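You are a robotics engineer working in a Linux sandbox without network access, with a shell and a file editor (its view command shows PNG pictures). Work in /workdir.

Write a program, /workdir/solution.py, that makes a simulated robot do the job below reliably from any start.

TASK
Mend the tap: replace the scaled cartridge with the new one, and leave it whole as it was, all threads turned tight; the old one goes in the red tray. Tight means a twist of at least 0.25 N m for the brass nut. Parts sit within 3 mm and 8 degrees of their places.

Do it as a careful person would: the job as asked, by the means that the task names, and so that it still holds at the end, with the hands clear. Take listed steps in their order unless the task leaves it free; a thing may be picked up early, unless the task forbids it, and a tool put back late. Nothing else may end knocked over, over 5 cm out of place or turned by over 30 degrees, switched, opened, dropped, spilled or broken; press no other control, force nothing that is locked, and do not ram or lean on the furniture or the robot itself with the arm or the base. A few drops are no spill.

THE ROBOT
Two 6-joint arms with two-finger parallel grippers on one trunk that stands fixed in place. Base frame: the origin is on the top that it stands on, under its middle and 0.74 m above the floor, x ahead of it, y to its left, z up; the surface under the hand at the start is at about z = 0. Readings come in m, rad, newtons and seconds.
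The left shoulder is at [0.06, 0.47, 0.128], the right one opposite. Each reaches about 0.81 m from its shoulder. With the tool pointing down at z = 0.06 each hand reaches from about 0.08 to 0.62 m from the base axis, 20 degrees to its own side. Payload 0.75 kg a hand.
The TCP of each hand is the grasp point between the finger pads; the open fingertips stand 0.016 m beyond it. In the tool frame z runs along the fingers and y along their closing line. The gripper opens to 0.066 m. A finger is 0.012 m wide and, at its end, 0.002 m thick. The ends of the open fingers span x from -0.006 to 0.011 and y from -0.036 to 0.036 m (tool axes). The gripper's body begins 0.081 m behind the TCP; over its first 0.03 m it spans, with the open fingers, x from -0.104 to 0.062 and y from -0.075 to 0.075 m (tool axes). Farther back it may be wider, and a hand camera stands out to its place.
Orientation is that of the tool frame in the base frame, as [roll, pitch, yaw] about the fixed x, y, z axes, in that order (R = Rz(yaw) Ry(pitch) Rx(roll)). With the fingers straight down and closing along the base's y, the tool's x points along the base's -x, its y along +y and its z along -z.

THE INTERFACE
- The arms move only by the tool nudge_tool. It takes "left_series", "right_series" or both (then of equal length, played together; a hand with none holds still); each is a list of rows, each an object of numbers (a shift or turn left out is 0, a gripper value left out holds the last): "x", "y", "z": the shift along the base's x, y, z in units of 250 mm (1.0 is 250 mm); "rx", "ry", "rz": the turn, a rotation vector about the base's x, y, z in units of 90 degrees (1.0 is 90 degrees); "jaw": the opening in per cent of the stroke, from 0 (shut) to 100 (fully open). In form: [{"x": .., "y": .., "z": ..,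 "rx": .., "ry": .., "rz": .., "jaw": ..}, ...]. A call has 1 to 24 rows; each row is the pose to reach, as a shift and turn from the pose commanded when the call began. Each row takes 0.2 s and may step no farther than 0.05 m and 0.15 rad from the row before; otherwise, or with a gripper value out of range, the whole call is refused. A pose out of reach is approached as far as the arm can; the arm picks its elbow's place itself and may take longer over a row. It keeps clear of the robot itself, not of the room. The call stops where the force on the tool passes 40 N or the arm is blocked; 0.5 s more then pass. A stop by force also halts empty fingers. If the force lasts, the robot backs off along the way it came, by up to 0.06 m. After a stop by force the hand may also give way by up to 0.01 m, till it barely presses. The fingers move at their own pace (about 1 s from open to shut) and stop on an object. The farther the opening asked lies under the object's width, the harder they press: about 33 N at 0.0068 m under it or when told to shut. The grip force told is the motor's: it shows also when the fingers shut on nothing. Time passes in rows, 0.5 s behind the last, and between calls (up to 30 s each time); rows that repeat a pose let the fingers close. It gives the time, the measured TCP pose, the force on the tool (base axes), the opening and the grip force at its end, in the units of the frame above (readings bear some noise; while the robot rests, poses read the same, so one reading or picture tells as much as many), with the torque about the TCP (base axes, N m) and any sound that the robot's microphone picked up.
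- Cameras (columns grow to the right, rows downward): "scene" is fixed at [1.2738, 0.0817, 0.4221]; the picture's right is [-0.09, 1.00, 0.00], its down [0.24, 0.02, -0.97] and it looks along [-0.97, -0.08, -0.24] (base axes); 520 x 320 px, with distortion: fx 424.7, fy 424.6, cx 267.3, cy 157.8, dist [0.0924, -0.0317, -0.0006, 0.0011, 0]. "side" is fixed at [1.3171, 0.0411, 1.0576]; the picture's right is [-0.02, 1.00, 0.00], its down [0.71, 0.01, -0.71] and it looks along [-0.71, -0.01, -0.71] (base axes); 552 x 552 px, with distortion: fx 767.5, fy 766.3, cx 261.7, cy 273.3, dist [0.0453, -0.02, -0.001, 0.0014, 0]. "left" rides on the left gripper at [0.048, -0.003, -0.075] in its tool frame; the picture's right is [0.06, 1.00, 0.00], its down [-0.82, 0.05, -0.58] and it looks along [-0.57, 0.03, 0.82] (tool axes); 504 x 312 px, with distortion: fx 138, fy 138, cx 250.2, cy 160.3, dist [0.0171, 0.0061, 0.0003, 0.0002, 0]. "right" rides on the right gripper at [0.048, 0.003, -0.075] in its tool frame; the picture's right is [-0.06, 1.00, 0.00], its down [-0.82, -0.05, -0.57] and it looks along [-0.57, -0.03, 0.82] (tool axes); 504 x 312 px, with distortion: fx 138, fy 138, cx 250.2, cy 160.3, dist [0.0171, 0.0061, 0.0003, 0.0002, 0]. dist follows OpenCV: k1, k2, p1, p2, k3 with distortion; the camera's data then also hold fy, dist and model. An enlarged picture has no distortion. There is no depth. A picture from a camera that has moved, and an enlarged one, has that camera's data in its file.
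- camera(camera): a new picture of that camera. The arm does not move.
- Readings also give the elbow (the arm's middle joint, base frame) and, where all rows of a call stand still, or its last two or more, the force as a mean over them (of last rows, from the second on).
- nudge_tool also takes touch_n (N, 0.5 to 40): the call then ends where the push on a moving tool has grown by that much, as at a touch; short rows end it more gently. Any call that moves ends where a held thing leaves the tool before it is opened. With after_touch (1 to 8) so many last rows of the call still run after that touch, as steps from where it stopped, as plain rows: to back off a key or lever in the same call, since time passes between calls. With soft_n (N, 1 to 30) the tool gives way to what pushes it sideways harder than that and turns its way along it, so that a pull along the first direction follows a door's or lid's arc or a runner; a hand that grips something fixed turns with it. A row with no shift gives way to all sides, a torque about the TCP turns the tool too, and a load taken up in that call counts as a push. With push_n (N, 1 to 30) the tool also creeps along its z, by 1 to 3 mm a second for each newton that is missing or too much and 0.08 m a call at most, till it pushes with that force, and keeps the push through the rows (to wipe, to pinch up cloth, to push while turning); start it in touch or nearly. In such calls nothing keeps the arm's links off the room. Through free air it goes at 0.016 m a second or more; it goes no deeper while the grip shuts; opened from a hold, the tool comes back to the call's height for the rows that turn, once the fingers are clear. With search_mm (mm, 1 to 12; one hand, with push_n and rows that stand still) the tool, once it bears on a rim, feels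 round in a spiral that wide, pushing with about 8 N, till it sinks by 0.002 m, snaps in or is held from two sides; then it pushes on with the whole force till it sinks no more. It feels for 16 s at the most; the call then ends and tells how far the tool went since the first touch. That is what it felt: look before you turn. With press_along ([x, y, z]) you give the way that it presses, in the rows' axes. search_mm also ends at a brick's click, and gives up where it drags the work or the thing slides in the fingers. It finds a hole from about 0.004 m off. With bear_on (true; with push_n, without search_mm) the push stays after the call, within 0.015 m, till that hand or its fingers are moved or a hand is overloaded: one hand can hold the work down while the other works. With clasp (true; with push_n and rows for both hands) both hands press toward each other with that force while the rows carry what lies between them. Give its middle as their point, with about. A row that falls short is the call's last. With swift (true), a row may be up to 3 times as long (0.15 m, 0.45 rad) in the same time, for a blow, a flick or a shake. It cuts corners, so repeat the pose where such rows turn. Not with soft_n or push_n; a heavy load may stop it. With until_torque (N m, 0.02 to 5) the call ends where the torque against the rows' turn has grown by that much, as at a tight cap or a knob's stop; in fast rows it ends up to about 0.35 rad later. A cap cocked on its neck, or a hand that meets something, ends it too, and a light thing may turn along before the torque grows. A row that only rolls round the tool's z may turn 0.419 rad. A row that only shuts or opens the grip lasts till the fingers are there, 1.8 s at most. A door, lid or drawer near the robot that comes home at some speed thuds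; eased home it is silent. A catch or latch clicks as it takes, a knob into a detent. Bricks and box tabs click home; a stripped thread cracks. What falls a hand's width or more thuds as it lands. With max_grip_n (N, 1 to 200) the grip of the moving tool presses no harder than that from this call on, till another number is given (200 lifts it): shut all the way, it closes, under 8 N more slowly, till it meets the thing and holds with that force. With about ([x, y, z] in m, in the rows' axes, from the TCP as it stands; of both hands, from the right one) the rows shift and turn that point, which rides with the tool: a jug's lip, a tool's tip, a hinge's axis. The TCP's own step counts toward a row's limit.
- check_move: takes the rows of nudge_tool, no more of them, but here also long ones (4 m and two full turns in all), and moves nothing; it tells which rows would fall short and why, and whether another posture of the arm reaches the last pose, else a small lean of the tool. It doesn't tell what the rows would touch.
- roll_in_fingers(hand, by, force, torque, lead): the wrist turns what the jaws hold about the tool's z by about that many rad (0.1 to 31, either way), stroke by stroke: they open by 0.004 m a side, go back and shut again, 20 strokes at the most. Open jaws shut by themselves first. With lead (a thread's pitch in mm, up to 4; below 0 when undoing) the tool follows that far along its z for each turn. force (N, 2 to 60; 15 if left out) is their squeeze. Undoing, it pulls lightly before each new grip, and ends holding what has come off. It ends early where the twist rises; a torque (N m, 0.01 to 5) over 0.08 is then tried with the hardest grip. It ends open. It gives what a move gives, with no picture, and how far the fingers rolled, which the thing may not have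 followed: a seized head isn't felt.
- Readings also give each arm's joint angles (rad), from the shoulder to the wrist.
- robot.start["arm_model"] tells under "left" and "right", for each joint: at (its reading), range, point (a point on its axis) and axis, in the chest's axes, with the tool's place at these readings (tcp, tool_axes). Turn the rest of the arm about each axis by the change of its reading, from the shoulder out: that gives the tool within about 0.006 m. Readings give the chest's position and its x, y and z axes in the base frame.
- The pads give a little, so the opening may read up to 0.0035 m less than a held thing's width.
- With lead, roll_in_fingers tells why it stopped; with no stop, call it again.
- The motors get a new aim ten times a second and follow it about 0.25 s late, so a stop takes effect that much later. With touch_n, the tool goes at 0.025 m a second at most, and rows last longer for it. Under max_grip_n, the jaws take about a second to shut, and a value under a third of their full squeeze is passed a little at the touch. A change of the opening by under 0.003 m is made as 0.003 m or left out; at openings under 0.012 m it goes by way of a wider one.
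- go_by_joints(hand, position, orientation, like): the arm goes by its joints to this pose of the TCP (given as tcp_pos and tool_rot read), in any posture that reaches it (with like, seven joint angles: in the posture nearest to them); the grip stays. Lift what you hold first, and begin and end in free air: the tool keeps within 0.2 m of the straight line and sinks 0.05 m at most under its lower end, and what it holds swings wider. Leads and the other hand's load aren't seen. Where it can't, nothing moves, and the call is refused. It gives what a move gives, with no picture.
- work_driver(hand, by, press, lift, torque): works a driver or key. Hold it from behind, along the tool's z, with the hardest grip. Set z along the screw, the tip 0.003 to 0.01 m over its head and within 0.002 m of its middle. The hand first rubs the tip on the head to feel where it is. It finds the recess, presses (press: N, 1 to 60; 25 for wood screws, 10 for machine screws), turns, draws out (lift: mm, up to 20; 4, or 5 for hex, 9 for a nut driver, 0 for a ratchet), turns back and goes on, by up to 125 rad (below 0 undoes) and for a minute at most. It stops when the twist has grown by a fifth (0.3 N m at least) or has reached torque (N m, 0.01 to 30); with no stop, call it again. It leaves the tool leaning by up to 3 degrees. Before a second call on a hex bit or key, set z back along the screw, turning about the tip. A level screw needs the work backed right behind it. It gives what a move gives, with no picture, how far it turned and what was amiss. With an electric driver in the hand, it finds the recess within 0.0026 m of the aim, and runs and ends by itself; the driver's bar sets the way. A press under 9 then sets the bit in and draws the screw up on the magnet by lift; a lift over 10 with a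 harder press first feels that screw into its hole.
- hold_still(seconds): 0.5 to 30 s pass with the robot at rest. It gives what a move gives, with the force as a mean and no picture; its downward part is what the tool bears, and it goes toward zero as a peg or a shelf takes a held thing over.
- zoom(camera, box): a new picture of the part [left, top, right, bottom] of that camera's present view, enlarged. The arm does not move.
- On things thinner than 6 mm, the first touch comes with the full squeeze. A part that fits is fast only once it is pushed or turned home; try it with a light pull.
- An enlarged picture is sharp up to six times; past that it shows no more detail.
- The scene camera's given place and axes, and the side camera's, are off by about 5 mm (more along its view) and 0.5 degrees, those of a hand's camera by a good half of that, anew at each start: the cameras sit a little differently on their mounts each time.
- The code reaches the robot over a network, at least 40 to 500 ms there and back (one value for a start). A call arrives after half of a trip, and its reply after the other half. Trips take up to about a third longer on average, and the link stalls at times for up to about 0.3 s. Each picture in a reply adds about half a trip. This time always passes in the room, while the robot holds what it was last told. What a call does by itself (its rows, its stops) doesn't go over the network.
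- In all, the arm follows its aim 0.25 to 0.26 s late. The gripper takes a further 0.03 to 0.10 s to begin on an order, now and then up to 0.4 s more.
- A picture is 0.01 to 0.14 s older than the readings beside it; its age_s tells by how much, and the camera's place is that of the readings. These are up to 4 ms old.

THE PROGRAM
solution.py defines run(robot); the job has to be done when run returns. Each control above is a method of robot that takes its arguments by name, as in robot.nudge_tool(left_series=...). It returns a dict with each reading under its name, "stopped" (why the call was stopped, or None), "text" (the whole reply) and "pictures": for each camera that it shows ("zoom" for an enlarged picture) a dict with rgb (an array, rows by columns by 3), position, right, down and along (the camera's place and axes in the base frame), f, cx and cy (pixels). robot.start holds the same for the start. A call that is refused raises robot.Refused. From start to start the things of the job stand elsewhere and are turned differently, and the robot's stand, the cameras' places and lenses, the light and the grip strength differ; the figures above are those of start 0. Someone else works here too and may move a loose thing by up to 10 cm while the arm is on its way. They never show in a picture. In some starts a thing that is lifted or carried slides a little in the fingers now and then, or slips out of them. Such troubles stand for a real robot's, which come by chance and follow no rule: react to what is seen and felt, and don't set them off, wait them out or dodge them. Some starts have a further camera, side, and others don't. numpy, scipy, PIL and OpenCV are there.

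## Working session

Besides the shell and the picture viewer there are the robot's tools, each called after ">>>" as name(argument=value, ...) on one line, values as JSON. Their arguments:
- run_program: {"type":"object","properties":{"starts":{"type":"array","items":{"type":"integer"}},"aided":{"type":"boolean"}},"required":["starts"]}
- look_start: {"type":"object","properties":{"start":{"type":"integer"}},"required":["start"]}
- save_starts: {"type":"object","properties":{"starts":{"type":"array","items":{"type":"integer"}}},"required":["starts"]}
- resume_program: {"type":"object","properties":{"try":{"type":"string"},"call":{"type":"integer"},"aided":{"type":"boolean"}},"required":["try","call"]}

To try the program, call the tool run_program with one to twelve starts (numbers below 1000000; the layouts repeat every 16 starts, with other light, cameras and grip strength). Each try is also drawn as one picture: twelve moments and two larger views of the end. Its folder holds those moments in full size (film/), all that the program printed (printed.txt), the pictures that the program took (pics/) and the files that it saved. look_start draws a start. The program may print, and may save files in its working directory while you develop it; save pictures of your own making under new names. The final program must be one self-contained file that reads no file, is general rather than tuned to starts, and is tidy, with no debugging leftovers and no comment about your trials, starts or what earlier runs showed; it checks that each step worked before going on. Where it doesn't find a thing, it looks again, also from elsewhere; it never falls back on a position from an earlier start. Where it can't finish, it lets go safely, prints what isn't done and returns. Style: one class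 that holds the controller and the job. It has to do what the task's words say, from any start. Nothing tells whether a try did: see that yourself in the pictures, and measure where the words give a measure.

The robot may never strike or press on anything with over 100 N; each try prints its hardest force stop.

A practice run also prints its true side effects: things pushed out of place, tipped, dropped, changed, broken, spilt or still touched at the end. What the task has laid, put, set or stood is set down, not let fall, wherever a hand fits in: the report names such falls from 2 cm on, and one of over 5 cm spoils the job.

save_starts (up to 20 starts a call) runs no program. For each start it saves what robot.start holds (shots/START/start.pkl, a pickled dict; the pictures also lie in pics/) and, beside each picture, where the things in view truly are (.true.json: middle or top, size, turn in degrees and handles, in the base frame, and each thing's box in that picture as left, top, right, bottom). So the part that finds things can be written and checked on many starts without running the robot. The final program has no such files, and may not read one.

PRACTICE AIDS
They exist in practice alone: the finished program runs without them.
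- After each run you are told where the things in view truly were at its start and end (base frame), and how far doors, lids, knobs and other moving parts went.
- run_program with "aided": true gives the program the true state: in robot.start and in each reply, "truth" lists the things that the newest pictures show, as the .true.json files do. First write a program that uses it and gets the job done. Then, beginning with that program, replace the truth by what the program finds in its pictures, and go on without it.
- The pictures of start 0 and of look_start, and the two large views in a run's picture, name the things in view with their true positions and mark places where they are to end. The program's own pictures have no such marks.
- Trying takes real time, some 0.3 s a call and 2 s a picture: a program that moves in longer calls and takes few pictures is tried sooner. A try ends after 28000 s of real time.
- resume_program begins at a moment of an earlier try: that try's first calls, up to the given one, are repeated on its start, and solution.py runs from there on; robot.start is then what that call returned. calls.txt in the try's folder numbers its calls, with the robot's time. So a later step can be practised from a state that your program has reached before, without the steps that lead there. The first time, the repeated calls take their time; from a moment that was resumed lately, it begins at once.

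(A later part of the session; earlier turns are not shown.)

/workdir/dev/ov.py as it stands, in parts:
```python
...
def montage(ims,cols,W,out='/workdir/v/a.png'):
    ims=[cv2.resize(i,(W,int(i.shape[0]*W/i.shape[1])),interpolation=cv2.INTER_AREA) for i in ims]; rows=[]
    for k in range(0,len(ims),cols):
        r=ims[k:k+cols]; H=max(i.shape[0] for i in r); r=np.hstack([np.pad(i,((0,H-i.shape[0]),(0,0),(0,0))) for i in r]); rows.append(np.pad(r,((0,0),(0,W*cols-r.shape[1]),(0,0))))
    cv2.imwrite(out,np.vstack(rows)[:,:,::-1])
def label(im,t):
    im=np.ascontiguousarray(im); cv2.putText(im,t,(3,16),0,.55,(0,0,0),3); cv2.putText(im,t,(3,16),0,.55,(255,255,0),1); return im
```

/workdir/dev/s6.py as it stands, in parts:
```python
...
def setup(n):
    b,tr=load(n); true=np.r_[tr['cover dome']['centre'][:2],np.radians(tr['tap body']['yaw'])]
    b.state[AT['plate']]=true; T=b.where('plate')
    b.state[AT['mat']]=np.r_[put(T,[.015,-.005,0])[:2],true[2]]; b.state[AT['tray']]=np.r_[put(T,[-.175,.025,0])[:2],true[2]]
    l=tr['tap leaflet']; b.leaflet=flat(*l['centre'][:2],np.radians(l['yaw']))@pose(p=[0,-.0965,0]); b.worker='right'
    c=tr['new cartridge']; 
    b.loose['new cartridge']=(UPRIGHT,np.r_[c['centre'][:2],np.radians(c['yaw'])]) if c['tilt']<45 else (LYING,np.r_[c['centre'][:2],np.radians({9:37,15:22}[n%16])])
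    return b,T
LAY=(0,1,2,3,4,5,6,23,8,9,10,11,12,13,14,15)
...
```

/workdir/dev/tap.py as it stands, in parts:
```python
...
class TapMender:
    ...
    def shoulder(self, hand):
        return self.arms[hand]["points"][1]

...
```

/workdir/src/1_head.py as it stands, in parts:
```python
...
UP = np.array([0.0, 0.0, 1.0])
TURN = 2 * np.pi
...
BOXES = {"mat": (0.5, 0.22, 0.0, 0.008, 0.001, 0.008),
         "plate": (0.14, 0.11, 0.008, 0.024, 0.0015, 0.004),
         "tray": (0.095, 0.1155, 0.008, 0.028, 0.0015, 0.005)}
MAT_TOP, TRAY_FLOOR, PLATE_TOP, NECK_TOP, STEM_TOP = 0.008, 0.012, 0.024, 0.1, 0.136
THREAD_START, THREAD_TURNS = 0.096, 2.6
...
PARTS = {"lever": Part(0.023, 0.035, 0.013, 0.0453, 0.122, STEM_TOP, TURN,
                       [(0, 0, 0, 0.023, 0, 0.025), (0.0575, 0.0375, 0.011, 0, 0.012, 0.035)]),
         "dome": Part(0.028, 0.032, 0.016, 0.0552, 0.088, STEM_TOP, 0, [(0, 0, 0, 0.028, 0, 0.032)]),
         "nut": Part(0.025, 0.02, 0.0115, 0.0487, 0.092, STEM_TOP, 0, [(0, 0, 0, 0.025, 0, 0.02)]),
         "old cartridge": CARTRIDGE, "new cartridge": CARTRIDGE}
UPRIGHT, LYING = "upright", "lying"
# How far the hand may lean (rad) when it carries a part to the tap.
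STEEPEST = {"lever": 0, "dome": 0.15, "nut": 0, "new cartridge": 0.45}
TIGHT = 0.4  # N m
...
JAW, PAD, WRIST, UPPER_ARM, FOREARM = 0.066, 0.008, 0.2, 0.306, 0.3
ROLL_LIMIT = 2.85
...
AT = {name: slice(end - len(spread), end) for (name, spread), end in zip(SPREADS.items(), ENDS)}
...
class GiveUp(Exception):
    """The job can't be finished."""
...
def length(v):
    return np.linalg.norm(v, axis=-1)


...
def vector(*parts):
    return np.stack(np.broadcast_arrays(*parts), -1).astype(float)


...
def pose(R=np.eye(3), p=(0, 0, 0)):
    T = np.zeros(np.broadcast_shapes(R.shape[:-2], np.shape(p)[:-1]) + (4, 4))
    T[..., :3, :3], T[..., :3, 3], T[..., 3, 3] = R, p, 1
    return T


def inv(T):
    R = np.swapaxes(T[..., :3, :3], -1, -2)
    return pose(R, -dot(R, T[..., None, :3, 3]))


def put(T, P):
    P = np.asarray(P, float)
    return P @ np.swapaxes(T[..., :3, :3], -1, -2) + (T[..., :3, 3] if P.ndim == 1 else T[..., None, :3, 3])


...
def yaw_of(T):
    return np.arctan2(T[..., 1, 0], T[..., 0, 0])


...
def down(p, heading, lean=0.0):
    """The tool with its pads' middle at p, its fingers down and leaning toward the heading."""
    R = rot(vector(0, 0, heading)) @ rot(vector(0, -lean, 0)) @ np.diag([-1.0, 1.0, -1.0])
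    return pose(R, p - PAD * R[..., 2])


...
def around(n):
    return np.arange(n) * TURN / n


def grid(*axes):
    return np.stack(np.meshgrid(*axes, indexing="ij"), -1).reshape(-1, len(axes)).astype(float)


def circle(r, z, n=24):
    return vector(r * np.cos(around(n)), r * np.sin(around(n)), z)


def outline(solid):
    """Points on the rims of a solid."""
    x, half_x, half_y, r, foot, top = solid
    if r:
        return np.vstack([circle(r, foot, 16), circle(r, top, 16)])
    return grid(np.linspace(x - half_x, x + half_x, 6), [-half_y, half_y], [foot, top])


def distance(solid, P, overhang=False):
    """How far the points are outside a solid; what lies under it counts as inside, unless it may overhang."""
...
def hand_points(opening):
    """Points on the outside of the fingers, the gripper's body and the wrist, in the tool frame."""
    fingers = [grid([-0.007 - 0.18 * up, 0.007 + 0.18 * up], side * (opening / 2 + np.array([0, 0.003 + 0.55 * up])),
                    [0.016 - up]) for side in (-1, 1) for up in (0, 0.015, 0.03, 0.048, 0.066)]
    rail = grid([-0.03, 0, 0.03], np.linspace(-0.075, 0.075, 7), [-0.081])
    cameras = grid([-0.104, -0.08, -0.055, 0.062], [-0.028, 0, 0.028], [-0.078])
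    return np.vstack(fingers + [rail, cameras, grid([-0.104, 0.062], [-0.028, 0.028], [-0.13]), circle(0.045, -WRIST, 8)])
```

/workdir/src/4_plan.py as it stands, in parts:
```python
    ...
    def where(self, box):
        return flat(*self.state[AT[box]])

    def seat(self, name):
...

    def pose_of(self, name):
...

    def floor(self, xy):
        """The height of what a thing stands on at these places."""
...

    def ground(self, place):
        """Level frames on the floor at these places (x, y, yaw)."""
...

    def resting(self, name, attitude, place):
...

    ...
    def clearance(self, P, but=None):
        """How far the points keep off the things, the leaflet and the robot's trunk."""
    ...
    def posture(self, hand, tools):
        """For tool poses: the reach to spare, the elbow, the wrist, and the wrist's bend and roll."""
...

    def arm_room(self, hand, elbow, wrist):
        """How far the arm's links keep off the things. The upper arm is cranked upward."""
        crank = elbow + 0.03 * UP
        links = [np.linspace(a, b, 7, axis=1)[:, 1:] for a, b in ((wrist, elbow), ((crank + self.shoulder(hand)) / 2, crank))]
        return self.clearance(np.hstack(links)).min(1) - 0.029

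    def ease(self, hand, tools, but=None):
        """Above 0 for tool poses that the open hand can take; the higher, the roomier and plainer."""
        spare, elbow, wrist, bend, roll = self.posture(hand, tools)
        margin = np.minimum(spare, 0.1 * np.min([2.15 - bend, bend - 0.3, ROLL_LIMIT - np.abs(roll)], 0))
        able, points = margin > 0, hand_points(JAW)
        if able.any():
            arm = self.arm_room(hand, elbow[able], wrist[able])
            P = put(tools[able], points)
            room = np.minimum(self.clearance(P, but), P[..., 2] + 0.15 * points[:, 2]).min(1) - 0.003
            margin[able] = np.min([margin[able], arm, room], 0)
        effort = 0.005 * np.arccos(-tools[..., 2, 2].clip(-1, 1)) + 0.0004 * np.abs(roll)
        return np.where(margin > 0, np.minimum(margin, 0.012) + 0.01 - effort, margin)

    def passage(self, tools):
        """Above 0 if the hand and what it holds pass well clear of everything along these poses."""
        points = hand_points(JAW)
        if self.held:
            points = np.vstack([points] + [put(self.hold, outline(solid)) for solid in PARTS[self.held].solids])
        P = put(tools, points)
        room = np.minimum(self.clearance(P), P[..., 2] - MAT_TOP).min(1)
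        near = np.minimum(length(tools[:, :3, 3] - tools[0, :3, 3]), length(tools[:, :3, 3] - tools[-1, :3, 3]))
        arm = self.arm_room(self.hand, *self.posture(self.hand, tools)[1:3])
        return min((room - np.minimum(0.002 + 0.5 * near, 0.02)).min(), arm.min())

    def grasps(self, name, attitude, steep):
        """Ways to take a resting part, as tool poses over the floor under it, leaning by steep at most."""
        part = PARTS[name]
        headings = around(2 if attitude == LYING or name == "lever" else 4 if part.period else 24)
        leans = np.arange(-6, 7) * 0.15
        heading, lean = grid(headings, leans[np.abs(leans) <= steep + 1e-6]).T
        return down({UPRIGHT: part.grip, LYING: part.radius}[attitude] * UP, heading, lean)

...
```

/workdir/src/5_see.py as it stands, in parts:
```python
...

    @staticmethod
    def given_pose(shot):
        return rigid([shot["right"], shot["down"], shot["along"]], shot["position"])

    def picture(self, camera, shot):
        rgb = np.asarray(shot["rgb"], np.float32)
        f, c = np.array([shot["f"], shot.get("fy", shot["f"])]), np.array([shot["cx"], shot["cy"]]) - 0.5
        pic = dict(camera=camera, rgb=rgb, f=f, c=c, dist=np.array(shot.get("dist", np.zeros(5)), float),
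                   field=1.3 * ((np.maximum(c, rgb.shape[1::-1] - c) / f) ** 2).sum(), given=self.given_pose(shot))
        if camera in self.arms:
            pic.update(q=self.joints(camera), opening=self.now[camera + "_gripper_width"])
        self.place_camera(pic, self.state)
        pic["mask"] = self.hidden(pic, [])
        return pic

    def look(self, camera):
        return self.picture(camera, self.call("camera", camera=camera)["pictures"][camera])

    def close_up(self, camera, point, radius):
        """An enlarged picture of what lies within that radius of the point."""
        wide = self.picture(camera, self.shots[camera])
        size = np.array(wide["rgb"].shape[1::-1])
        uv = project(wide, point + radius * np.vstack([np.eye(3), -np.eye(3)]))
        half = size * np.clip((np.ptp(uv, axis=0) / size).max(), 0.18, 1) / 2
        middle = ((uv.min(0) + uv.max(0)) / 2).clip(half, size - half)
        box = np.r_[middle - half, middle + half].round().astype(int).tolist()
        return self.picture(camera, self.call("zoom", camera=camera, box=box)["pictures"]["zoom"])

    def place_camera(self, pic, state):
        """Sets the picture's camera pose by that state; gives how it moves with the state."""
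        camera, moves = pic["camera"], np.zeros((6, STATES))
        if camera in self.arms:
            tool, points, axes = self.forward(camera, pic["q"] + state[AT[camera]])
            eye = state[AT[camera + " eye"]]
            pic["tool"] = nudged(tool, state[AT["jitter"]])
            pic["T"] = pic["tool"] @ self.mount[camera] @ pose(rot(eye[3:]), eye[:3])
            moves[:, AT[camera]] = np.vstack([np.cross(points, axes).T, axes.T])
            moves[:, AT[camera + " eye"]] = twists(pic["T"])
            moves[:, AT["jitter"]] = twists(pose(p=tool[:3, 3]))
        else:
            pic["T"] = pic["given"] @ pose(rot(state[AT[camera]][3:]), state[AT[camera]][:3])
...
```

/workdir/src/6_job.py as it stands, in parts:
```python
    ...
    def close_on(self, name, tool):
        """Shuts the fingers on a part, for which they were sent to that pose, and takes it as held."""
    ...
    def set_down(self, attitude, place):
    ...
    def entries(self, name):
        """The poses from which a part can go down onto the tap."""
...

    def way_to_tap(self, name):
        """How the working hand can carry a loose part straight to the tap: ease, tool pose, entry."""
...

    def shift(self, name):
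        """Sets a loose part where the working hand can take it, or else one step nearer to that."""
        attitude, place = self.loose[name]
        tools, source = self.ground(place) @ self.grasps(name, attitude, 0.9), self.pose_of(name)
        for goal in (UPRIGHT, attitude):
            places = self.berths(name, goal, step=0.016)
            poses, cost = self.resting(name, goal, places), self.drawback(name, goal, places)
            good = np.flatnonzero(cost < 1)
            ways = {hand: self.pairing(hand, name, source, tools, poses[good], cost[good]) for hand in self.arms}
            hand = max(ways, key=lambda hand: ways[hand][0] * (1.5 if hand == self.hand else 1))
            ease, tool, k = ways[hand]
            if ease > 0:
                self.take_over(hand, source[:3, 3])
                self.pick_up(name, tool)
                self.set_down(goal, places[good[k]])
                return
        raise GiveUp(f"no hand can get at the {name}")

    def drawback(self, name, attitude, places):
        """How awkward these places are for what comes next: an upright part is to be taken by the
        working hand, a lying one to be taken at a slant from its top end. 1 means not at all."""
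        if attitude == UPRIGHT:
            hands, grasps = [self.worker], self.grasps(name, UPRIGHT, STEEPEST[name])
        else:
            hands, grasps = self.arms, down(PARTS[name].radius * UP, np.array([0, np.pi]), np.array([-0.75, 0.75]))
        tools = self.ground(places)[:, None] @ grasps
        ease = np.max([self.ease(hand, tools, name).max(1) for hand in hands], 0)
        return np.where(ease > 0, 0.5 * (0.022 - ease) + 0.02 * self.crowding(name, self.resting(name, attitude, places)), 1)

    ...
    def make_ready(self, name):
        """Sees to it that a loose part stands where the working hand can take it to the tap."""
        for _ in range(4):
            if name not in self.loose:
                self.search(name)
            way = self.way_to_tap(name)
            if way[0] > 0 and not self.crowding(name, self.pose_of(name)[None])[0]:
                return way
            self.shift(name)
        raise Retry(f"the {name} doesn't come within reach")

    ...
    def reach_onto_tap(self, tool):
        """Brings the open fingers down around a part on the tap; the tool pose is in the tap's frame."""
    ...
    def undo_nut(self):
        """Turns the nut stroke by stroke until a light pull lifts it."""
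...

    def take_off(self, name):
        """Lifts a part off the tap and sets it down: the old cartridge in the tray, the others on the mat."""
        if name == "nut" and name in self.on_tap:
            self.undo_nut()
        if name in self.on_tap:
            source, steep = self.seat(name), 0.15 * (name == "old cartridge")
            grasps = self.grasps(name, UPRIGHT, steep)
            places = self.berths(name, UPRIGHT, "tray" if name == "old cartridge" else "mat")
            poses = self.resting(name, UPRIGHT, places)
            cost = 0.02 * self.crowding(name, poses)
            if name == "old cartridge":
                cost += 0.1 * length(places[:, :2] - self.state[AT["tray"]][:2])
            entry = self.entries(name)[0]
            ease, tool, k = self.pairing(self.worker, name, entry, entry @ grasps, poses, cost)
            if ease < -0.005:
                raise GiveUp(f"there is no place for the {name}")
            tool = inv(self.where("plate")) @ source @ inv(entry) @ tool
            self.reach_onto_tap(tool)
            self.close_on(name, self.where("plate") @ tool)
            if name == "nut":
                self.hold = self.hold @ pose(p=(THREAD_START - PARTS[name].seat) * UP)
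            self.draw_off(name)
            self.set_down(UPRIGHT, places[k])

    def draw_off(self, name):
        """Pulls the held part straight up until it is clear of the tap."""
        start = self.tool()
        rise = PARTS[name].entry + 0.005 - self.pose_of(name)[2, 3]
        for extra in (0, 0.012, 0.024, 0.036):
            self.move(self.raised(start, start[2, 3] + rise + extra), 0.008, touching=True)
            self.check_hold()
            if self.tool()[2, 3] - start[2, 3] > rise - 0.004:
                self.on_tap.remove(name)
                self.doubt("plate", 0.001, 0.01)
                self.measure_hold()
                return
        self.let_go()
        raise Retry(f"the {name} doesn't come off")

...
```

```bash
cd /workdir; cat build.sh solution.py; cat dev/h2.py dev/ov.py dev/s1.py dev/s6.py; ls runs/025_start0 runs/025_start0/* | head -60
```

```text
#!/bin/bash
cd /workdir/src && cat 1_head.py 2_vision.py 3_arm.py 4_plan.py 5_see.py 6_job.py > ../dev/tap.py && python3 -c "import sys; sys.path.insert(0,'/workdir/dev'); import tap" && wc -l ../dev/tap.py
import sys; sys.path.insert(0,'/workdir/dev')
from h2 import *
def run(robot):
    Dev.TRUST=True
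    Dev(robot).go()
import pickle, time, traceback, numpy as np, cv2
import tap
from tap import *
np.set_printoptions(precision=1,suppress=True,linewidth=170)
TN={'lever':'tap lever','dome':'cover dome','nut':'brass nut','old cartridge':'scaled cartridge','new cartridge':'new cartridge'}
def true_name(truth,name):
    if TN[name] in truth: return TN[name]
    for k in truth:
        if name=='nut' and 'nut' in k: return k
def true_pose(truth,name):
    k=true_name(truth,name)
    if k is None: return None
    t=truth[k]; yaw=np.radians(t['yaw'])
    c=np.array(t['centre'],float)
    if t['tilt']>30: return None
    return flat(c[0],c[1],yaw,c[2])@pose(p=[-0.0365 if name=='lever' else 0,0,-PARTS[name].height/2])
def true_tap(truth):
    t=truth['tap body']; return flat(t['centre'][0],t['centre'][1],np.radians(t['yaw']))@pose(p=[-0.028,0,0])
KEEP=('robot','pics','snaps','log')
class Dev(TapMender):
    FIX=True; TRUST=False; SAVE=True
    def __init__(s,robot,load=None,n=None):
        s.pics=[]; s.snaps={}; s.log=[]
        if load:
            s.__dict__.update(pickle.loads(pickle.load(open(load,'rb'))[n])); s.robot=robot
            if 'right_tcp_pos' in robot.start: s.now=robot.start
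            return
        s.n=0; s.step=0; s.truth={}; s.fresh=set(); s.tag=''
        super().__init__(robot); s.aided=bool(robot.start.get('truth')); s.take(robot.start)
    def take(s,r):
        if r.get('truth') is None: return
        s.fresh=set()
        for t in r['truth']:
            if 'centre' in t: s.truth[t['name']]=t; s.fresh.add(t['name'])
    def say(s,*a): print(f"[{s.n} {s.now.get('t',0):.0f}s]",*a)
    def call(s,name,**a):
        try: r=super().call(name,**a)
        finally: s.n+=1
        if r.get('stopped'): s.say('STOP',name,r['stopped'][:90])
        odd=[l for l in r['text'].split('\n') if l and not l.startswith(('left_','right_','chest','t:','stops so','stopped','right joints','left joints'))]
        if odd and name not in('camera','zoom'): s.say('TEXT',name,[o[:140] for o in odd])
        s.take(r)
        if s.hand and 'right_tcp_pos' in r:
            s.log.append((s.n,name,r['t'],s.hand,s.tool(),s.opening(),r[s.hand+'_contact_force'],r[s.hand+'_moment'],s.tag))
        return r
    def keep(s,p,kind):
        if s.SAVE:
            s.pics.append(dict(pic=p,kind=kind,n=s.n,tag=s.tag,truth={k:s.truth[k] for k in s.truth},fresh=set(s.fresh),state=s.state.copy(),held=s.held,hold=s.hold,on_tap=list(s.on_tap),loose=dict(s.loose)))
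            if len(s.pics)>3: s.pack(s.pics[-4])
    def pack(s,e):
        p=e['pic']
        if 'png' not in p: e['pic']={k:v for k,v in p.items() if k not in('rgb','layers','mask')}; e['pic']['png']=cv2.imencode('.jpg',p['rgb'].astype(np.uint8),[1,97,cv2.IMWRITE_JPEG_SAMPLING_FACTOR,cv2.IMWRITE_JPEG_SAMPLING_FACTOR_444])[1]
    def look(s,c):
        p=super().look(c); s.keep(p,'wide'); return p
    def close_up(s,c,point,r):
        p=super().close_up(c,point,r); s.keep(p,'zoom'); return p
    def find_work_place(s,pics):
        ok=super().find_work_place(pics)
        if s.aided and s.FIX:
            t=s.truth['cover dome']; true=np.r_[t['centre'][:2],np.radians(s.truth['tap body']['yaw'])]
            i=AT['plate']; e=true-s.state[i]; e[2]=(e[2]+np.pi)%TURN-np.pi
            K=s.cov[:,i]@np.linalg.inv(s.cov[i,i]+np.diag([.0003,.0003,.001])**2); s.state=s.state+K@e; s.cov=s.cov-K@s.cov[i,:]
        return ok
    def register(s,pic,reaches=(10,5,3)):
        before=s.tool() if s.hand==pic['camera'] else None; pl=s.where('plate')
        a=super().register(pic,reaches)
        if before is not None:
            d=gap(inv(pl)@before,inv(s.where('plate'))@s.tool())
            bad=sum(v[0] for v in a.values())<.6*sum(v[1] for v in a.values())
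            if length(d[:3])>.002 or bad: s.say('reg','BAD' if bad else '',d[:3]*1e3,list(a.values()))
        return a
    def frame(s):
        return s.where('plate')@inv(true_tap(s.truth)) if not s.FIX and 'tap body' in s.truth else np.eye(4)
    def examine(s,name,camera,xy,radius):
        s.tag='examine '+name; t=time.time()
        score,att,place=super().examine(name,camera,xy,radius); msg=''
        k=true_name(s.truth,name) if s.aided else None
        if k:
            T=true_pose(s.truth,name); tr=s.truth[k]
            if T is not None:
                T=s.frame()@T; per=PARTS[name].period or 1e-9
                e=np.r_[(place[:2]-T[:2,3])*1e3,np.degrees((place[2]-yaw_of(T)+per/2)%per-per/2)]; msg=f'err {e}'
                near=length(T[:2,3]-xy)<radius*1.4
                if not near: msg+=' (elsewhere)'+(' FALSE' if score>SURE else '')
                elif length(e[:2])>2.5 or abs(e[2])>8 or score<SURE or att!=UPRIGHT: msg+=' WRONG'
                if s.TRUST and 'WRONG' in msg: score,att,place=1,UPRIGHT,np.r_[T[:2,3],yaw_of(T)]
                if s.TRUST and 'FALSE' in msg: score=0
            else: msg=f"true centre err {(put(s.resting(name,att,place),[0,0,PARTS[name].height/2])-put(s.frame(),tr['centre']))*1e3} tilt {tr['tilt']} yaw {tr['yaw']}"
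        s.say(f'examine {name} {score:.2f} {att} at',put(inv(s.where('plate')),np.r_[place[:2],0])[:2]*1e3,'%.0f'%np.degrees((place[2]-s.state[AT['plate']][2]+np.pi)%TURN-np.pi),msg)
        return score,att,place
    def measure_hold(s):
        s.tag='hold '+str(s.held); before=s.hold; r=super().measure_hold(); name=s.held; msg=''
        d=gap(before,s.hold)
        if s.aided and true_name(s.truth,name):
            tr=s.truth[true_name(s.truth,name)]; mid=[0.0365 if name=='lever' else 0,0,PARTS[name].height/2]
            true=put(inv(s.tool()),put(s.frame(),tr['centre']))
            e0,e1=[(put(h,mid)-true)*1e3 for h in(before,s.hold)]
            msg=f"err before {e0} after {e1} tilt {tr['tilt']} est {np.degrees(np.arccos(s.pose_of(name)[2,2])):.0f}"
            if s.TRUST and length(e1)>length(e0)+1: s.hold=before; msg+=' WORSE'
        s.say(f"hold {name} {getattr(s,'last',0):.2f} d",d[[0,2]]*1e3,'%.1f'%np.degrees(d[4]),msg)
        return r
    def show(s,tag):
        T=inv(s.where('plate'))@s.tool(); h=s.hand
        s.say(tag,h[0],T[:3,3]*1e3,'tilt',np.degrees(T[:2,2]),'hd %.0f'%np.degrees(np.arctan2(-T[1,0],-T[0,0])),'F',s.now[h+'_contact_force'],'Mz',s.now[h+'_moment'][2],'w',s.opening())
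    def close_on(s,name,tool):
        try: return super().close_on(name,tool)
        finally: s.show('closed on '+name)
    def lower(s,name,yaw):
        r=super().lower(name,yaw); s.show(f'lowered {name} high {r*1e3:.1f}'); return r
    def spin(s,angle,step=0.4,**how):
        r0=s.roll(); r=super().spin(angle,step,**how)
        if s.opening()<0.055: s.show(f'spin {s.roll()-r0:.2f}')
        return r
    def let_go(s):
        s.show('let go '+str(s.held)); return super().let_go()
    def steps(s): return super().steps()[s.step:]
    def attempt(s,step,*args):
        s.snaps[s.n]=pickle.dumps({k:v for k,v in s.__dict__.items() if k not in KEEP})
        s.say('=====',step.__name__,*args); s.tag=step.__name__
        r=super().attempt(step,*args); s.step+=1
        if s.aided and 'tap body' in s.truth:
            e=gap(true_tap(s.truth),s.where('plate')); s.say('   plate err',e[:2]*1e3,'%.1f'%np.degrees(e[5]),'yaw',s.truth['tap body']['yaw'])
        return r
    def go(s):
        try: s.mend()
        except Exception: traceback.print_exc(file=__import__('sys').stdout)
        finally:
            for e in s.pics: s.pack(e)
            pickle.dump(s.snaps,open('snaps.pkl','wb')); pickle.dump(s.pics,open('data.pkl','wb')); pickle.dump(s.log,open('log.pkl','wb'))
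            s.say('end; cpu %.0f s'%time.process_time())
_polish=tap.polish
def polish_logged(*a,**k):
    r=_polish(*a,**k); Dev.last=r[0]; return r
tap.polish=polish_logged
def unpack(e):
    p=dict(e['pic']); p['rgb']=cv2.imdecode(p['png'],1).astype(np.float32); p['mask']=TapMender.hidden(p,[]); return p
import sys,glob,pickle; sys.path.insert(0,'/workdir/dev')
from h2 import *
def overlay(pic,look,T,scale=1):
    im=cv2.resize(pic['rgb'].astype(np.uint8),None,fx=scale,fy=scale,interpolation=cv2.INTER_CUBIC)
    view=look[:,:3]-put(inv(T),pic['T'][:3,3]); f=(dot(view,look[:,6:9])<0)|(dot(view,look[:,9:12])<0)
    P=look[:,:3]+look[:,12:13]*unit(np.cross(look[:,3:6],view)); uv=(project(pic,put(T,P))+.5)*scale-.5
    for (u,v),k,l in zip(uv,f,look[:,13]):
        if k: cv2.circle(im,(int(u*16),int(v*16)),20,(0,255,0) if l==0 else (255,0,255),-1,cv2.LINE_AA,4)
    return im
def montage(ims,cols,W,out='/workdir/v/a.png'):
    ims=[cv2.resize(i,(W,int(i.shape[0]*W/i.shape[1])),interpolation=cv2.INTER_AREA) for i in ims]; rows=[]
    for k in range(0,len(ims),cols):
        r=ims[k:k+cols]; H=max(i.shape[0] for i in r); r=np.hstack([np.pad(i,((0,H-i.shape[0]),(0,0),(0,0))) for i in r]); rows.append(np.pad(r,((0,0),(0,W*cols-r.shape[1]),(0,0))))
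    cv2.imwrite(out,np.vstack(rows)[:,:,::-1])
def label(im,t):
    im=np.ascontiguousarray(im); cv2.putText(im,t,(3,16),0,.55,(0,0,0),3); cv2.putText(im,t,(3,16),0,.55,(255,255,0),1); return im
# offline: work place finding on the saved starts
import sys,pickle,glob,json,time; sys.path.insert(0,'/workdir/dev')
from tap import *
np.set_printoptions(precision=1,suppress=True,linewidth=170)
class R:
    class Refused(Exception): pass
    def __init__(s,st): s.start=st
def load(n,side=True):
    st=pickle.load(open(f'/workdir/shots/{n}/start.pkl','rb'))
    if not side: st['pictures'].pop('side',None)
    tr={}
    for f in glob.glob(f'/workdir/shots/{n}/pics/*.true.json'):
        for t in json.load(open(f))['things']:
            if 'centre' in t: tr[t['name']]=t
    return TapMender(R(st)),tr
ALL=sorted(int(p.split('/')[-1]) for p in glob.glob('/workdir/shots/*') if glob.glob(p+'/start.pkl'))
if __name__=='__main__':
  for n in ALL:
    for side in (False,True):
        b,tr=load(n,side); t=time.time()
        pics=[b.picture(c,b.shots[c]) for c in b.fixed_cameras()]
        ok=b.find_work_place(pics); true=np.r_[tr['cover dome']['centre'][:2],np.radians(tr['tap body']['yaw'])]
        sc=rating(pics,LOOKS['work place'],b.where('plate')[None],0)[0]
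        e=lambda:((b.state[AT['plate']]-true+np.pi)%TURN-np.pi)*[1e3,1e3,57.3]
        e0=e(); f=[b.register(p,(14,7,4,3)) for p in pics]
        print(n,ok,'%.2f'%sc,e0,e(),f,'%.1fs'%(time.time()-t))
from s1 import *
from ov import montage,label
def setup(n):
    b,tr=load(n); true=np.r_[tr['cover dome']['centre'][:2],np.radians(tr['tap body']['yaw'])]
    b.state[AT['plate']]=true; T=b.where('plate')
    b.state[AT['mat']]=np.r_[put(T,[.015,-.005,0])[:2],true[2]]; b.state[AT['tray']]=np.r_[put(T,[-.175,.025,0])[:2],true[2]]
    l=tr['tap leaflet']; b.leaflet=flat(*l['centre'][:2],np.radians(l['yaw']))@pose(p=[0,-.0965,0]); b.worker='right'
    c=tr['new cartridge']; 
    b.loose['new cartridge']=(UPRIGHT,np.r_[c['centre'][:2],np.radians(c['yaw'])]) if c['tilt']<45 else (LYING,np.r_[c['centre'][:2],np.radians({9:37,15:22}[n%16])])
    return b,T
LAY=(0,1,2,3,4,5,6,23,8,9,10,11,12,13,14,15)
if __name__=='__main__':
  ims=[]
  for n in LAY:
    b,T=setup(n); c=b.loose.pop('new cartridge'); b.on_tap.remove('lever'); im=np.full((260,520,3),60,np.uint8); px=lambda P:tuple(((put(inv(T),P)[:2]*[1,-1]+[.245,.13])*1e3).astype(int))
    places=b.berths('dome',UPRIGHT)
    for lean,col in((.45,(200,60,60)),(.3,(230,150,0)),(.15,(230,230,0)),(0,(0,230,0))):
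        tools=b.ground(places)@down(.016*UP,0,lean); e=b.ease('right',tools)
        for p in np.unique(places[e>0,:2].round(5),axis=0): cv2.circle(im,px(np.r_[p,0]),4,col,-1)
    cv2.circle(im,px(np.r_[c[1][:2],0]),17,(80,120,255),2); cv2.rectangle(im,(175,75),(315,185),(200,200,200)); cv2.rectangle(im,(10,25),(510,245),(100,100,255))
    ims.append(label(im,str(n)))
  montage(ims,4,480)
runs/025_start0/calls.txt
runs/025_start0/data.pkl
runs/025_start0/film.png
runs/025_start0/log.pkl
runs/025_start0/printed.txt
runs/025_start0/snaps.pkl
runs/025_start0/solution.py

runs/025_start0:
calls.txt
data.pkl
film
film.png
log.pkl
pics
printed.txt
snaps.pkl
solution.py

runs/025_start0/film:
00_0s.png
01_45s.png
02_91s.png
03_134s.png
04_190s.png
05_267s.png
06_373s.png
07_516s.png
08_715s.png
09_840s.png
10_985s.png
11_1098s.png

runs/025_start0/pics:
000_left.json
000_left.png
000_right.json
000_right.png
000_scene.json
000_scene.png
000_side.json
000_side.png
008_right.json
008_right.png
011_right.json
011_right.png
015_right.json
015_right.png
018_right.json
018_right.png
019_zoom.json
019_zoom.png
028_left.json
028_left.png
031_left.json
031_left.png
035_left.json
035_left.png
039_left.json
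039_left.png
```

View /workdir/start0/pics/000_side.png

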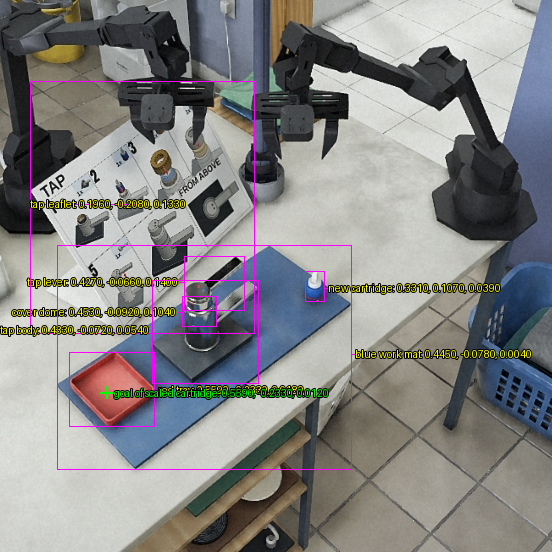

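View /workdir/v/a.png

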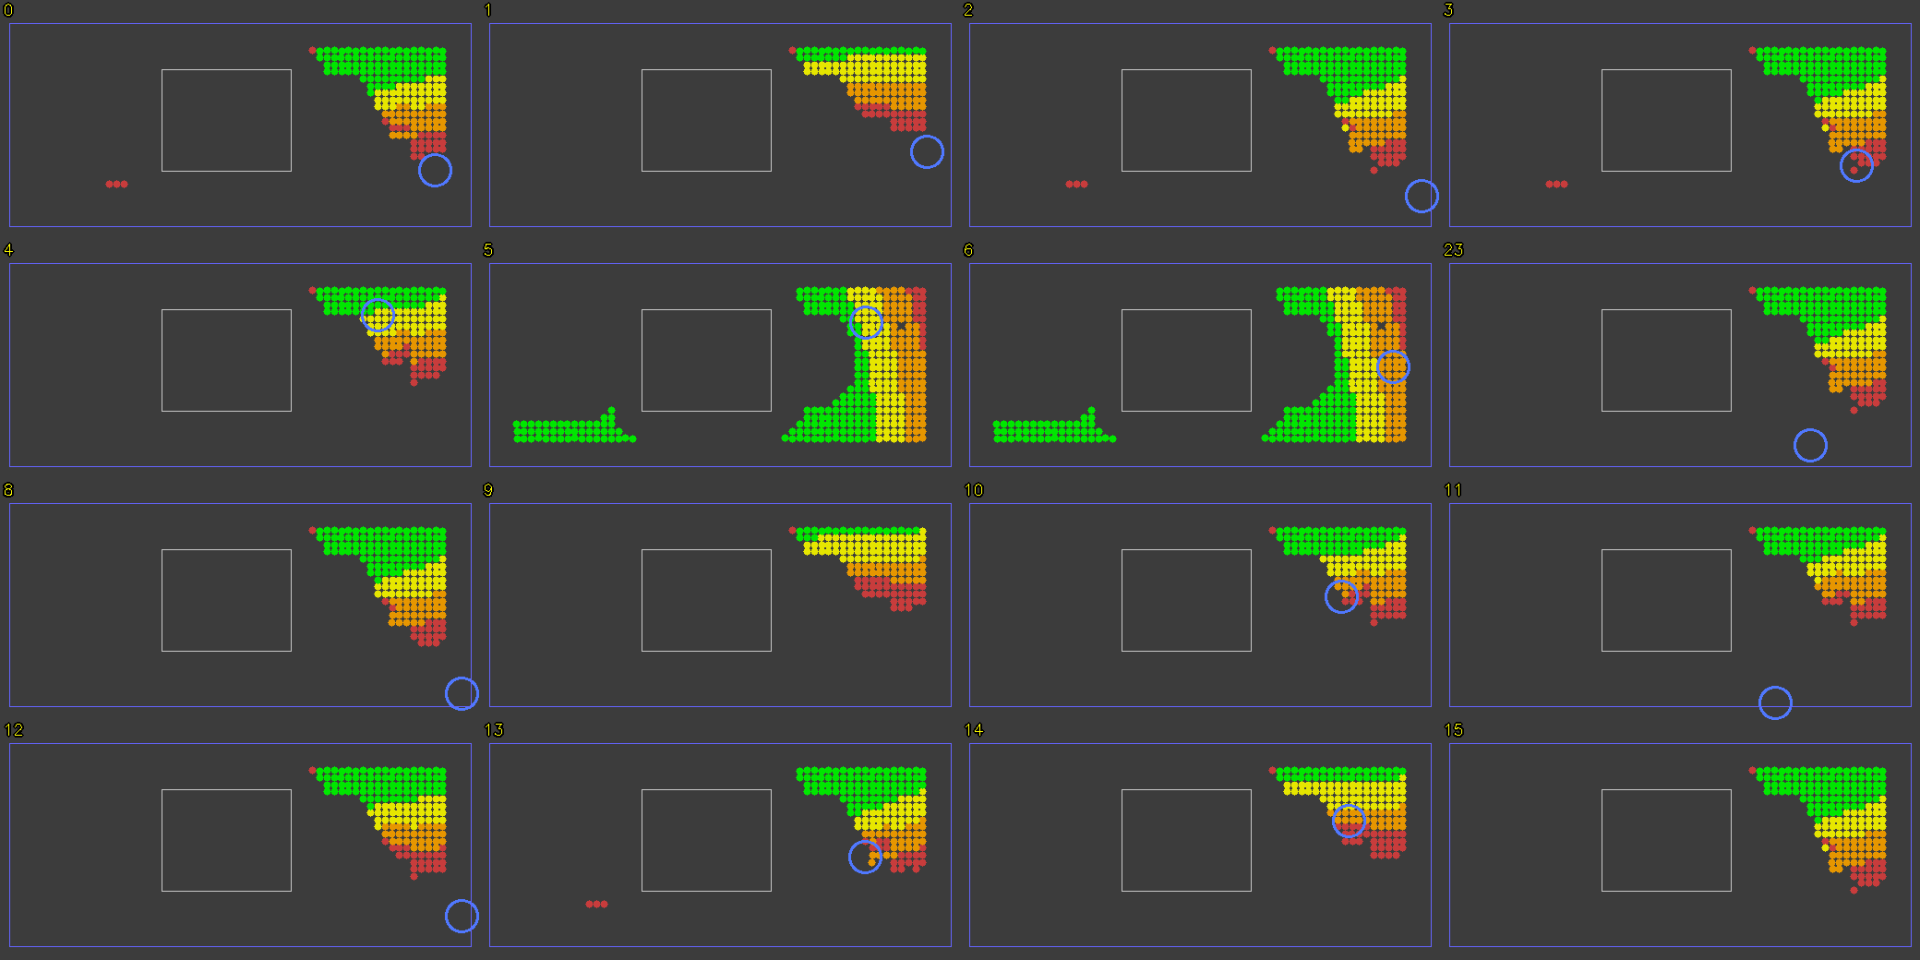

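```bash
cd /workdir; python3 - <<'E'
import re
p='src/4_plan.py'; s=open(p).read()
a=s.index('    def ease(self'); b=s.index('    def passage(self')
s=s[:a]+'''    def ease(self, hand, tools, but=None):
        """Above 0 for tool poses that the open hand can take; the higher, the roomier and plainer."""
        spare, elbow, wrist, bend, roll = self.posture(hand, tools)
        margin = np.minimum(spare, 0.1 * np.min([2.15 - bend, bend - 0.3, ROLL_LIMIT - np.abs(roll)], 0))
        able, points = margin > -0.005, hand_points(JAW)
        margin[able] = np.minimum(margin[able], self.arm_room(elbow[able], wrist[able], self.shoulder(hand)))
        able = margin > -0.005
        P = put(tools[able], points)
        room = np.minimum(self.clearance(P, but), P[..., 2] + 0.15 * points[:, 2]).min(1) - 0.003
        margin[able] = np.minimum(margin[able], room)
        effort = 0.005 * np.arccos(-tools[..., 2, 2].clip(-1, 1)) + 0.0004 * np.abs(roll)
        return np.where(margin > 0, np.minimum(margin, 0.012) + 0.01 - effort, margin)

'''+s[b:]
s=s.replace('''    def arm_room(self, hand, elbow, wrist):''','''    def arm_room(self, elbow, wrist, shoulder):''')
s=s.replace('''((wrist, elbow), ((crank + self.shoulder(hand)) / 2, crank))''','''((wrist, elbow), ((crank + shoulder) / 2, crank))''')
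s=s.replace('''arm = self.arm_room(self.hand, *self.posture(self.hand, tools)[1:3])''','''arm = self.arm_room(*self.posture(self.hand, tools)[1:3], self.shoulder(self.hand))''')
a=s.index('    def grasps(self')
s=s[:a]+'''    @staticmethod
    def grasps(name, attitude, steep):
        """Ways to take a resting part, as tool poses over the floor under it, leaning by steep at most.
        Those in one row hold the part alike, thanks to its symmetry."""
        part, leans = PARTS[name], np.arange(-6, 7) * 0.15
        alike = attitude == UPRIGHT and part.period < TURN
        headings = around(2 if not alike else 4 if part.period else 24)
        lean, heading = grid(leans[np.abs(leans) <= steep + 1e-6], headings).T
        tools = down({UPRIGHT: part.grip, LYING: part.radius}[attitude] * UP, heading, lean)
        return tools.reshape(-1, len(headings) if alike else 1, 4, 4)

    def berths(self, name, attitude, step=0.01):
        """The free places (x, y, yaw) for a part: in the tray for the old cartridge; for the others on
        the mat, or on the table just behind and beside it."""
        part = PARTS[name]
        if name == "old cartridge":
            T, spots = self.where("tray"), grid(*[np.linspace(-half, half, 5) for half in (0.014, 0.024)], around(12))
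            return vector(*put(T, spots * [1, 1, 0])[:, :2].T, spots[:, 2] + yaw_of(T))
        T, corner = self.where("mat"), np.array(BOXES["mat"][:2]) / 2 - part.radius - 0.003
        spots = grid(*[np.arange(end + 0.12, -end, -step) for end in corner], around(12))
        places = vector(*put(T, spots * [1, 1, 0])[:, :2].T, spots[:, 2] + yaw_of(T))
        under = self.floor(put(self.ground(places), circle(0.002 + part.radius + 0.015 * (attitude == LYING), 0, 8))[..., :2])
        places = places[(np.ptp(under, axis=1) == 0) & (under[:, 0] <= MAT_TOP)]
        P = put(self.resting(name, attitude, places), np.vstack([outline(solid)[::3] for solid in part.solids]))
        return places[self.clearance(P, name).min(1) > 0.008]

    def crowding(self, name, poses):
        """The cost of these poses for a loose part: it had best be on the mat, and take up little of
        the room that the parts still on the tap will need."""
        cost = 0.003 * (self.floor(poses[:, :2, 3]) < MAT_TOP)
        if "old cartridge" in self.on_tap and name != "nut":
            places = self.berths("dome", UPRIGHT, 0.02)
            tools = self.ground(places) @ down(PARTS["dome"].grip * UP, 0, 0.15)
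            spots = np.unique(tools[self.ease(self.worker, tools, name) > 0, :3, 3].round(2) * [1, 1, 0], axis=0)
            covered = np.any([distance(solid, put(inv(poses), spots)) < 0.045 for solid in PARTS[name].solids], 0)
            cost = cost + 0.02 * covered.sum(1) / max(len(spots), 1)
        return cost

    def pairing(self, hand, name, source, tools, targets, cost=0.0):
        """The best of the tool poses for a part at source, and the best of the targets for it then:
        their ease, the tool pose and the target's index."""
        here, best = self.ease(hand, tools, name), (-np.inf, -np.inf, None, None)
        for row in np.argsort(-here.max(1)):
            ease, tool = here[row].max(), tools[row, here[row].argmax()]
            if ease <= min(best[1], 0):
                break
            there = np.minimum(ease, self.ease(hand, targets @ inv(source) @ tool, name))
            merit = np.where(there > 0, 1 + there - cost, there)
            if merit.max() > best[0]:
                best = merit.max(), there[merit.argmax()], tool, merit.argmax()
        return best[1:]
'''
open(p,'w').write(s)
p='src/6_job.py'; s=open(p).read()
s=s.replace('''places = self.berths(name, goal, step=0.016)''','''places = self.berths(name, goal, 0.02)''')
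s=s.replace('''hands, grasps = [self.worker], self.grasps(name, UPRIGHT, STEEPEST[name])''','''hands, grasps = [self.worker], self.grasps(name, UPRIGHT, STEEPEST[name])[:, ::1 if PARTS[name].period else 6]''')
s=s.replace('''        tools = self.ground(places)[:, None] @ grasps
''','''        tools = self.ground(places)[:, None] @ grasps.reshape(-1, 4, 4)
''')
s=s.replace('''0.5 * (0.022 - ease) + 0.02 * self.crowding(name, self.resting(name, attitude, places)), 1)''','''0.022 - ease + self.crowding(name, self.resting(name, attitude, places)), 1)''')
s=s.replace('''            if way[0] > 0 and not self.crowding(name, self.pose_of(name)[None])[0]:''','''            if way[0] > 0:''')
a=s.index('    def take_off(self'); b=s.index('    def draw_off(self')
s=s[:a]+'''    def way_from_tap(self, name):
        """How the working hand can carry a part from the tap to a berth: tool pose in the tap's frame, place."""
        places, entry = self.berths(name, UPRIGHT), self.entries(name)[0]
        poses = self.resting(name, UPRIGHT, places)
        cost = 0.1 * length(places[:, :2] - self.state[AT["tray"]][:2]) if name == "old cartridge" else self.crowding(name, poses)
        ease, tool, k = self.pairing(self.worker, name, entry, entry @ self.grasps(name, UPRIGHT, STEEPEST[name]), poses, cost)
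        self.last_ease = ease
        if ease < -0.005:
            raise GiveUp(f"there is no place for the {name}")
        return inv(self.where("plate")) @ self.seat(name) @ inv(entry) @ tool, places[k]

    def take_off(self, name):
        """Lifts a part off the tap and sets it down: the old cartridge in the tray, the others on the mat."""
        if name == "nut" and name in self.on_tap:
            self.undo_nut()
        if name in self.on_tap:
            tool, place = self.way_from_tap(name)
            self.reach_onto_tap(tool)
            self.close_on(name, self.where("plate") @ tool)
            if name == "nut":
                self.hold = self.hold @ pose(p=(THREAD_START - PARTS[name].seat) * UP)
            self.draw_off(name)
            self.set_down(UPRIGHT, place)

'''+s[b:]
open(p,'w').write(s)
p='src/1_head.py'; s=open(p).read()
s=s.replace('''STEEPEST = {"lever": 0, "dome": 0.15, "nut": 0, "new cartridge": 0.45}''','''STEEPEST = {"lever": 0, "dome": 0.3, "nut": 0.3, "old cartridge": 0.3, "new cartridge": 0.45}''')
s=s.replace('''when it carries a part to the tap.''','''when it carries a part to or from the tap.''')
open(p,'w').write(s)
E
./build.sh
cat > dev/s7.py <<'E'
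# offline: the whole sequence of places on every layout
from s6 import *
class Sim(Exception): pass
def draw(im,b,T,name,col,tool=None):
    px=lambda P:tuple(((put(inv(T),P)[:2]*[1,-1]+[.25,.24])*1e3).astype(int))
    for so in PARTS[name].solids:
        cv2.polylines(im,[cv2.convexHull(np.array([px(p) for p in put(b.pose_of(name),outline(so))]))],True,col,2)
    if tool is not None:
        for s in(-1,1): cv2.line(im,px(put(tool,[-.006,s*.035,.008])),px(put(tool,[.006,s*.035,.008])),col,2)
        cv2.line(im,px(put(tool,[0,0,0])),px(put(tool,[0,0,-.1])),col,1)
def play(n):
    b,T=setup(n); im=np.full((440,640,3),60,np.uint8); px=lambda P:tuple(((put(inv(T),P)[:2]*[1,-1]+[.25,.24])*1e3).astype(int))
    cv2.rectangle(im,(180,185),(320,295),(200,200,200)); cv2.rectangle(im,(15,135),(515,355),(100,100,255)); cv2.line(im,px(put(b.leaflet,[-.21,0,0])),px(put(b.leaflet,[.21,0,0])),(255,255,255),2)
    log=[]; t=time.time()
    def pick(name,tool): log.append(f'{b.hand[0]} lean {np.arccos(-tool[2,2]):.2f}'); draw(im,b,T,name,(90,90,200),tool); b.loose.pop(name); b.held=name
    def setd(att,place): b.loose[b.held]=att,place; log.append(f'-> {att} {put(inv(T),np.r_[place[:2],0])[:2]*1e3}'); b.held=None
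    def over(h,p): b.hand=h
    b.pick_up,b.set_down,b.take_over=pick,setd,over
    try:
        w=b.make_ready('new cartridge'); draw(im,b,T,'new cartridge',(80,160,255),w[1])
        for name,col in(('lever',(255,255,255)),('dome',(0,230,0)),('nut',(230,180,0)),('old cartridge',(230,60,60))):
            tool,place=b.way_from_tap(name); hold=inv(T@tool)@b.seat(name); b.on_tap.remove(name); b.loose[name]=UPRIGHT,place
            draw(im,b,T,name,col,b.pose_of(name)@inv(hold)); log.append(f'{name[0]} {b.last_ease*1e3:.0f}/{np.arccos(-tool[2,2]):.2f}')
        log.append('| back')
        for name in('new cartridge','nut','dome','lever'):
            w=b.way_to_tap(name); log.append(f'{w[0]*1e3:.0f}/{np.arccos(-w[1][2,2]):.2f}'); b.loose.pop(name); b.on_tap.append(name)
    except (GiveUp,Retry) as e: log.append('FAIL '+str(e))
    print(n,' '.join(log),'%.0fs'%(time.time()-t),flush=True)
    return label(im,str(n))
if __name__=='__main__':
    from multiprocessing import Pool
    montage(Pool(2).map(play,[int(a) for a in sys.argv[1:]] or LAY),4,480)
E
cd dev; OMP_NUM_THREADS=1 python3 s7.py
```

```text
1457 ../dev/tap.py
2 l lean 0.00 -> upright [244.5 -35.5] l lean 0.00 -> upright [244.5 -35.5] l lean 0.00 -> upright [244.5 -35.5] l lean 0.00 -> upright [244.5 -35.5] FAIL the new cartridge doesn't come within reach 7s
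0 l lean 0.00 -> upright [244.5 -15.5] l lean 0.00 -> upright [244.5 -15.5] l lean 0.00 -> upright [244.5 -15.5] l lean 0.00 -> upright [244.5 -15.5] FAIL the new cartridge doesn't come within reach 9s
3 l lean 0.00 -> upright [184.5 -55.5] l lean 0.00 -> upright [184.5 -55.5] l lean 0.00 -> upright [184.5 -55.5] l lean 0.00 -> upright [184.5 -55.5] FAIL the new cartridge doesn't come within reach 8s
1 l lean 0.00 -> upright [244.5  64.5] l lean 0.00 -> upright [244.5  64.5] l lean 0.00 -> upright [244.5  64.5] l lean 0.00 -> upright [244.5  64.5] FAIL the new cartridge doesn't come within reach 10s
6 l 22/0.00 d 22/0.00 n 21/0.00 o 22/0.00 | back 18/0.45 21/0.00 22/0.00 22/0.00 1s
4 l lean 0.00 -> upright [144.5  64.5] l lean 0.00 -> upright [144.5  64.5] l lean 0.00 -> upright [144.5  64.5] l lean 0.00 -> upright [144.5  64.5] FAIL the new cartridge doesn't come within reach 11s
5 l 22/0.00 d 22/0.00 n 21/0.00 o 22/0.00 | back 20/0.30 21/0.00 22/0.00 22/0.00 1s
23 l lean 0.00 -> upright [244.5 -35.5] l lean 0.00 -> upright [244.5 -35.5] l lean 0.00 -> upright [244.5 -35.5] l lean 0.00 -> upright [244.5 -35.5] FAIL the new cartridge doesn't come within reach 7s
8 l lean 0.00 -> upright [244.5 -35.5] l lean 0.00 -> upright [244.5 -35.5] l lean 0.00 -> upright [244.5 -35.5] l lean 0.00 -> upright [244.5 -35.5] FAIL the new cartridge doesn't come within reach 7s
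10 l lean 0.30 -> upright [204.5 -15.5] l lean 0.00 -> upright [244.5   4.5] l lean 0.00 -> upright [244.5   4.5] l lean 0.00 -> upright [244.5   4.5] FAIL the new cartridge doesn't come within reach 9s
9 l lean 0.00 -> lying [204.5 -75.5] l lean 0.90 -> upright [244.5  64.5] l lean 0.00 -> upright [244.5  64.5] l lean 0.00 -> upright [244.5  64.5] FAIL the new cartridge doesn't come within reach 10s
11 l lean 0.00 -> upright [224.5 -15.5] l lean 0.00 -> upright [224.5 -15.5] l lean 0.00 -> upright [224.5 -15.5] l lean 0.00 -> upright [224.5 -15.5] FAIL the new cartridge doesn't come within reach 9s
12 l lean 0.00 -> upright [244.5 -15.5] l lean 0.00 -> upright [244.5 -15.5] l lean 0.00 -> upright [244.5 -15.5] l lean 0.00 -> upright [244.5 -15.5] FAIL the new cartridge doesn't come within reach 8s
13 l lean 0.15 -> upright [224.5 -35.5] l 15/0.00 d 21/0.15 n 19/0.15 o 21/0.15 | back 20/0.45 19/0.15 21/0.15 15/0.00 2s
14 l lean 0.30 -> upright [224.5  84.5] l lean 0.00 -> upright [224.5  84.5] l lean 0.00 -> upright [224.5  84.5] l lean 0.00 -> upright [224.5  84.5] FAIL the new cartridge doesn't come within reach 10s
15 l lean 0.60 -> upright [224.5 -35.5] l lean 0.00 -> upright [224.5 -35.5] l lean 0.00 -> upright [224.5 -35.5] l lean 0.00 -> upright [224.5 -35.5] FAIL the new cartridge doesn't come within reach 6s
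```

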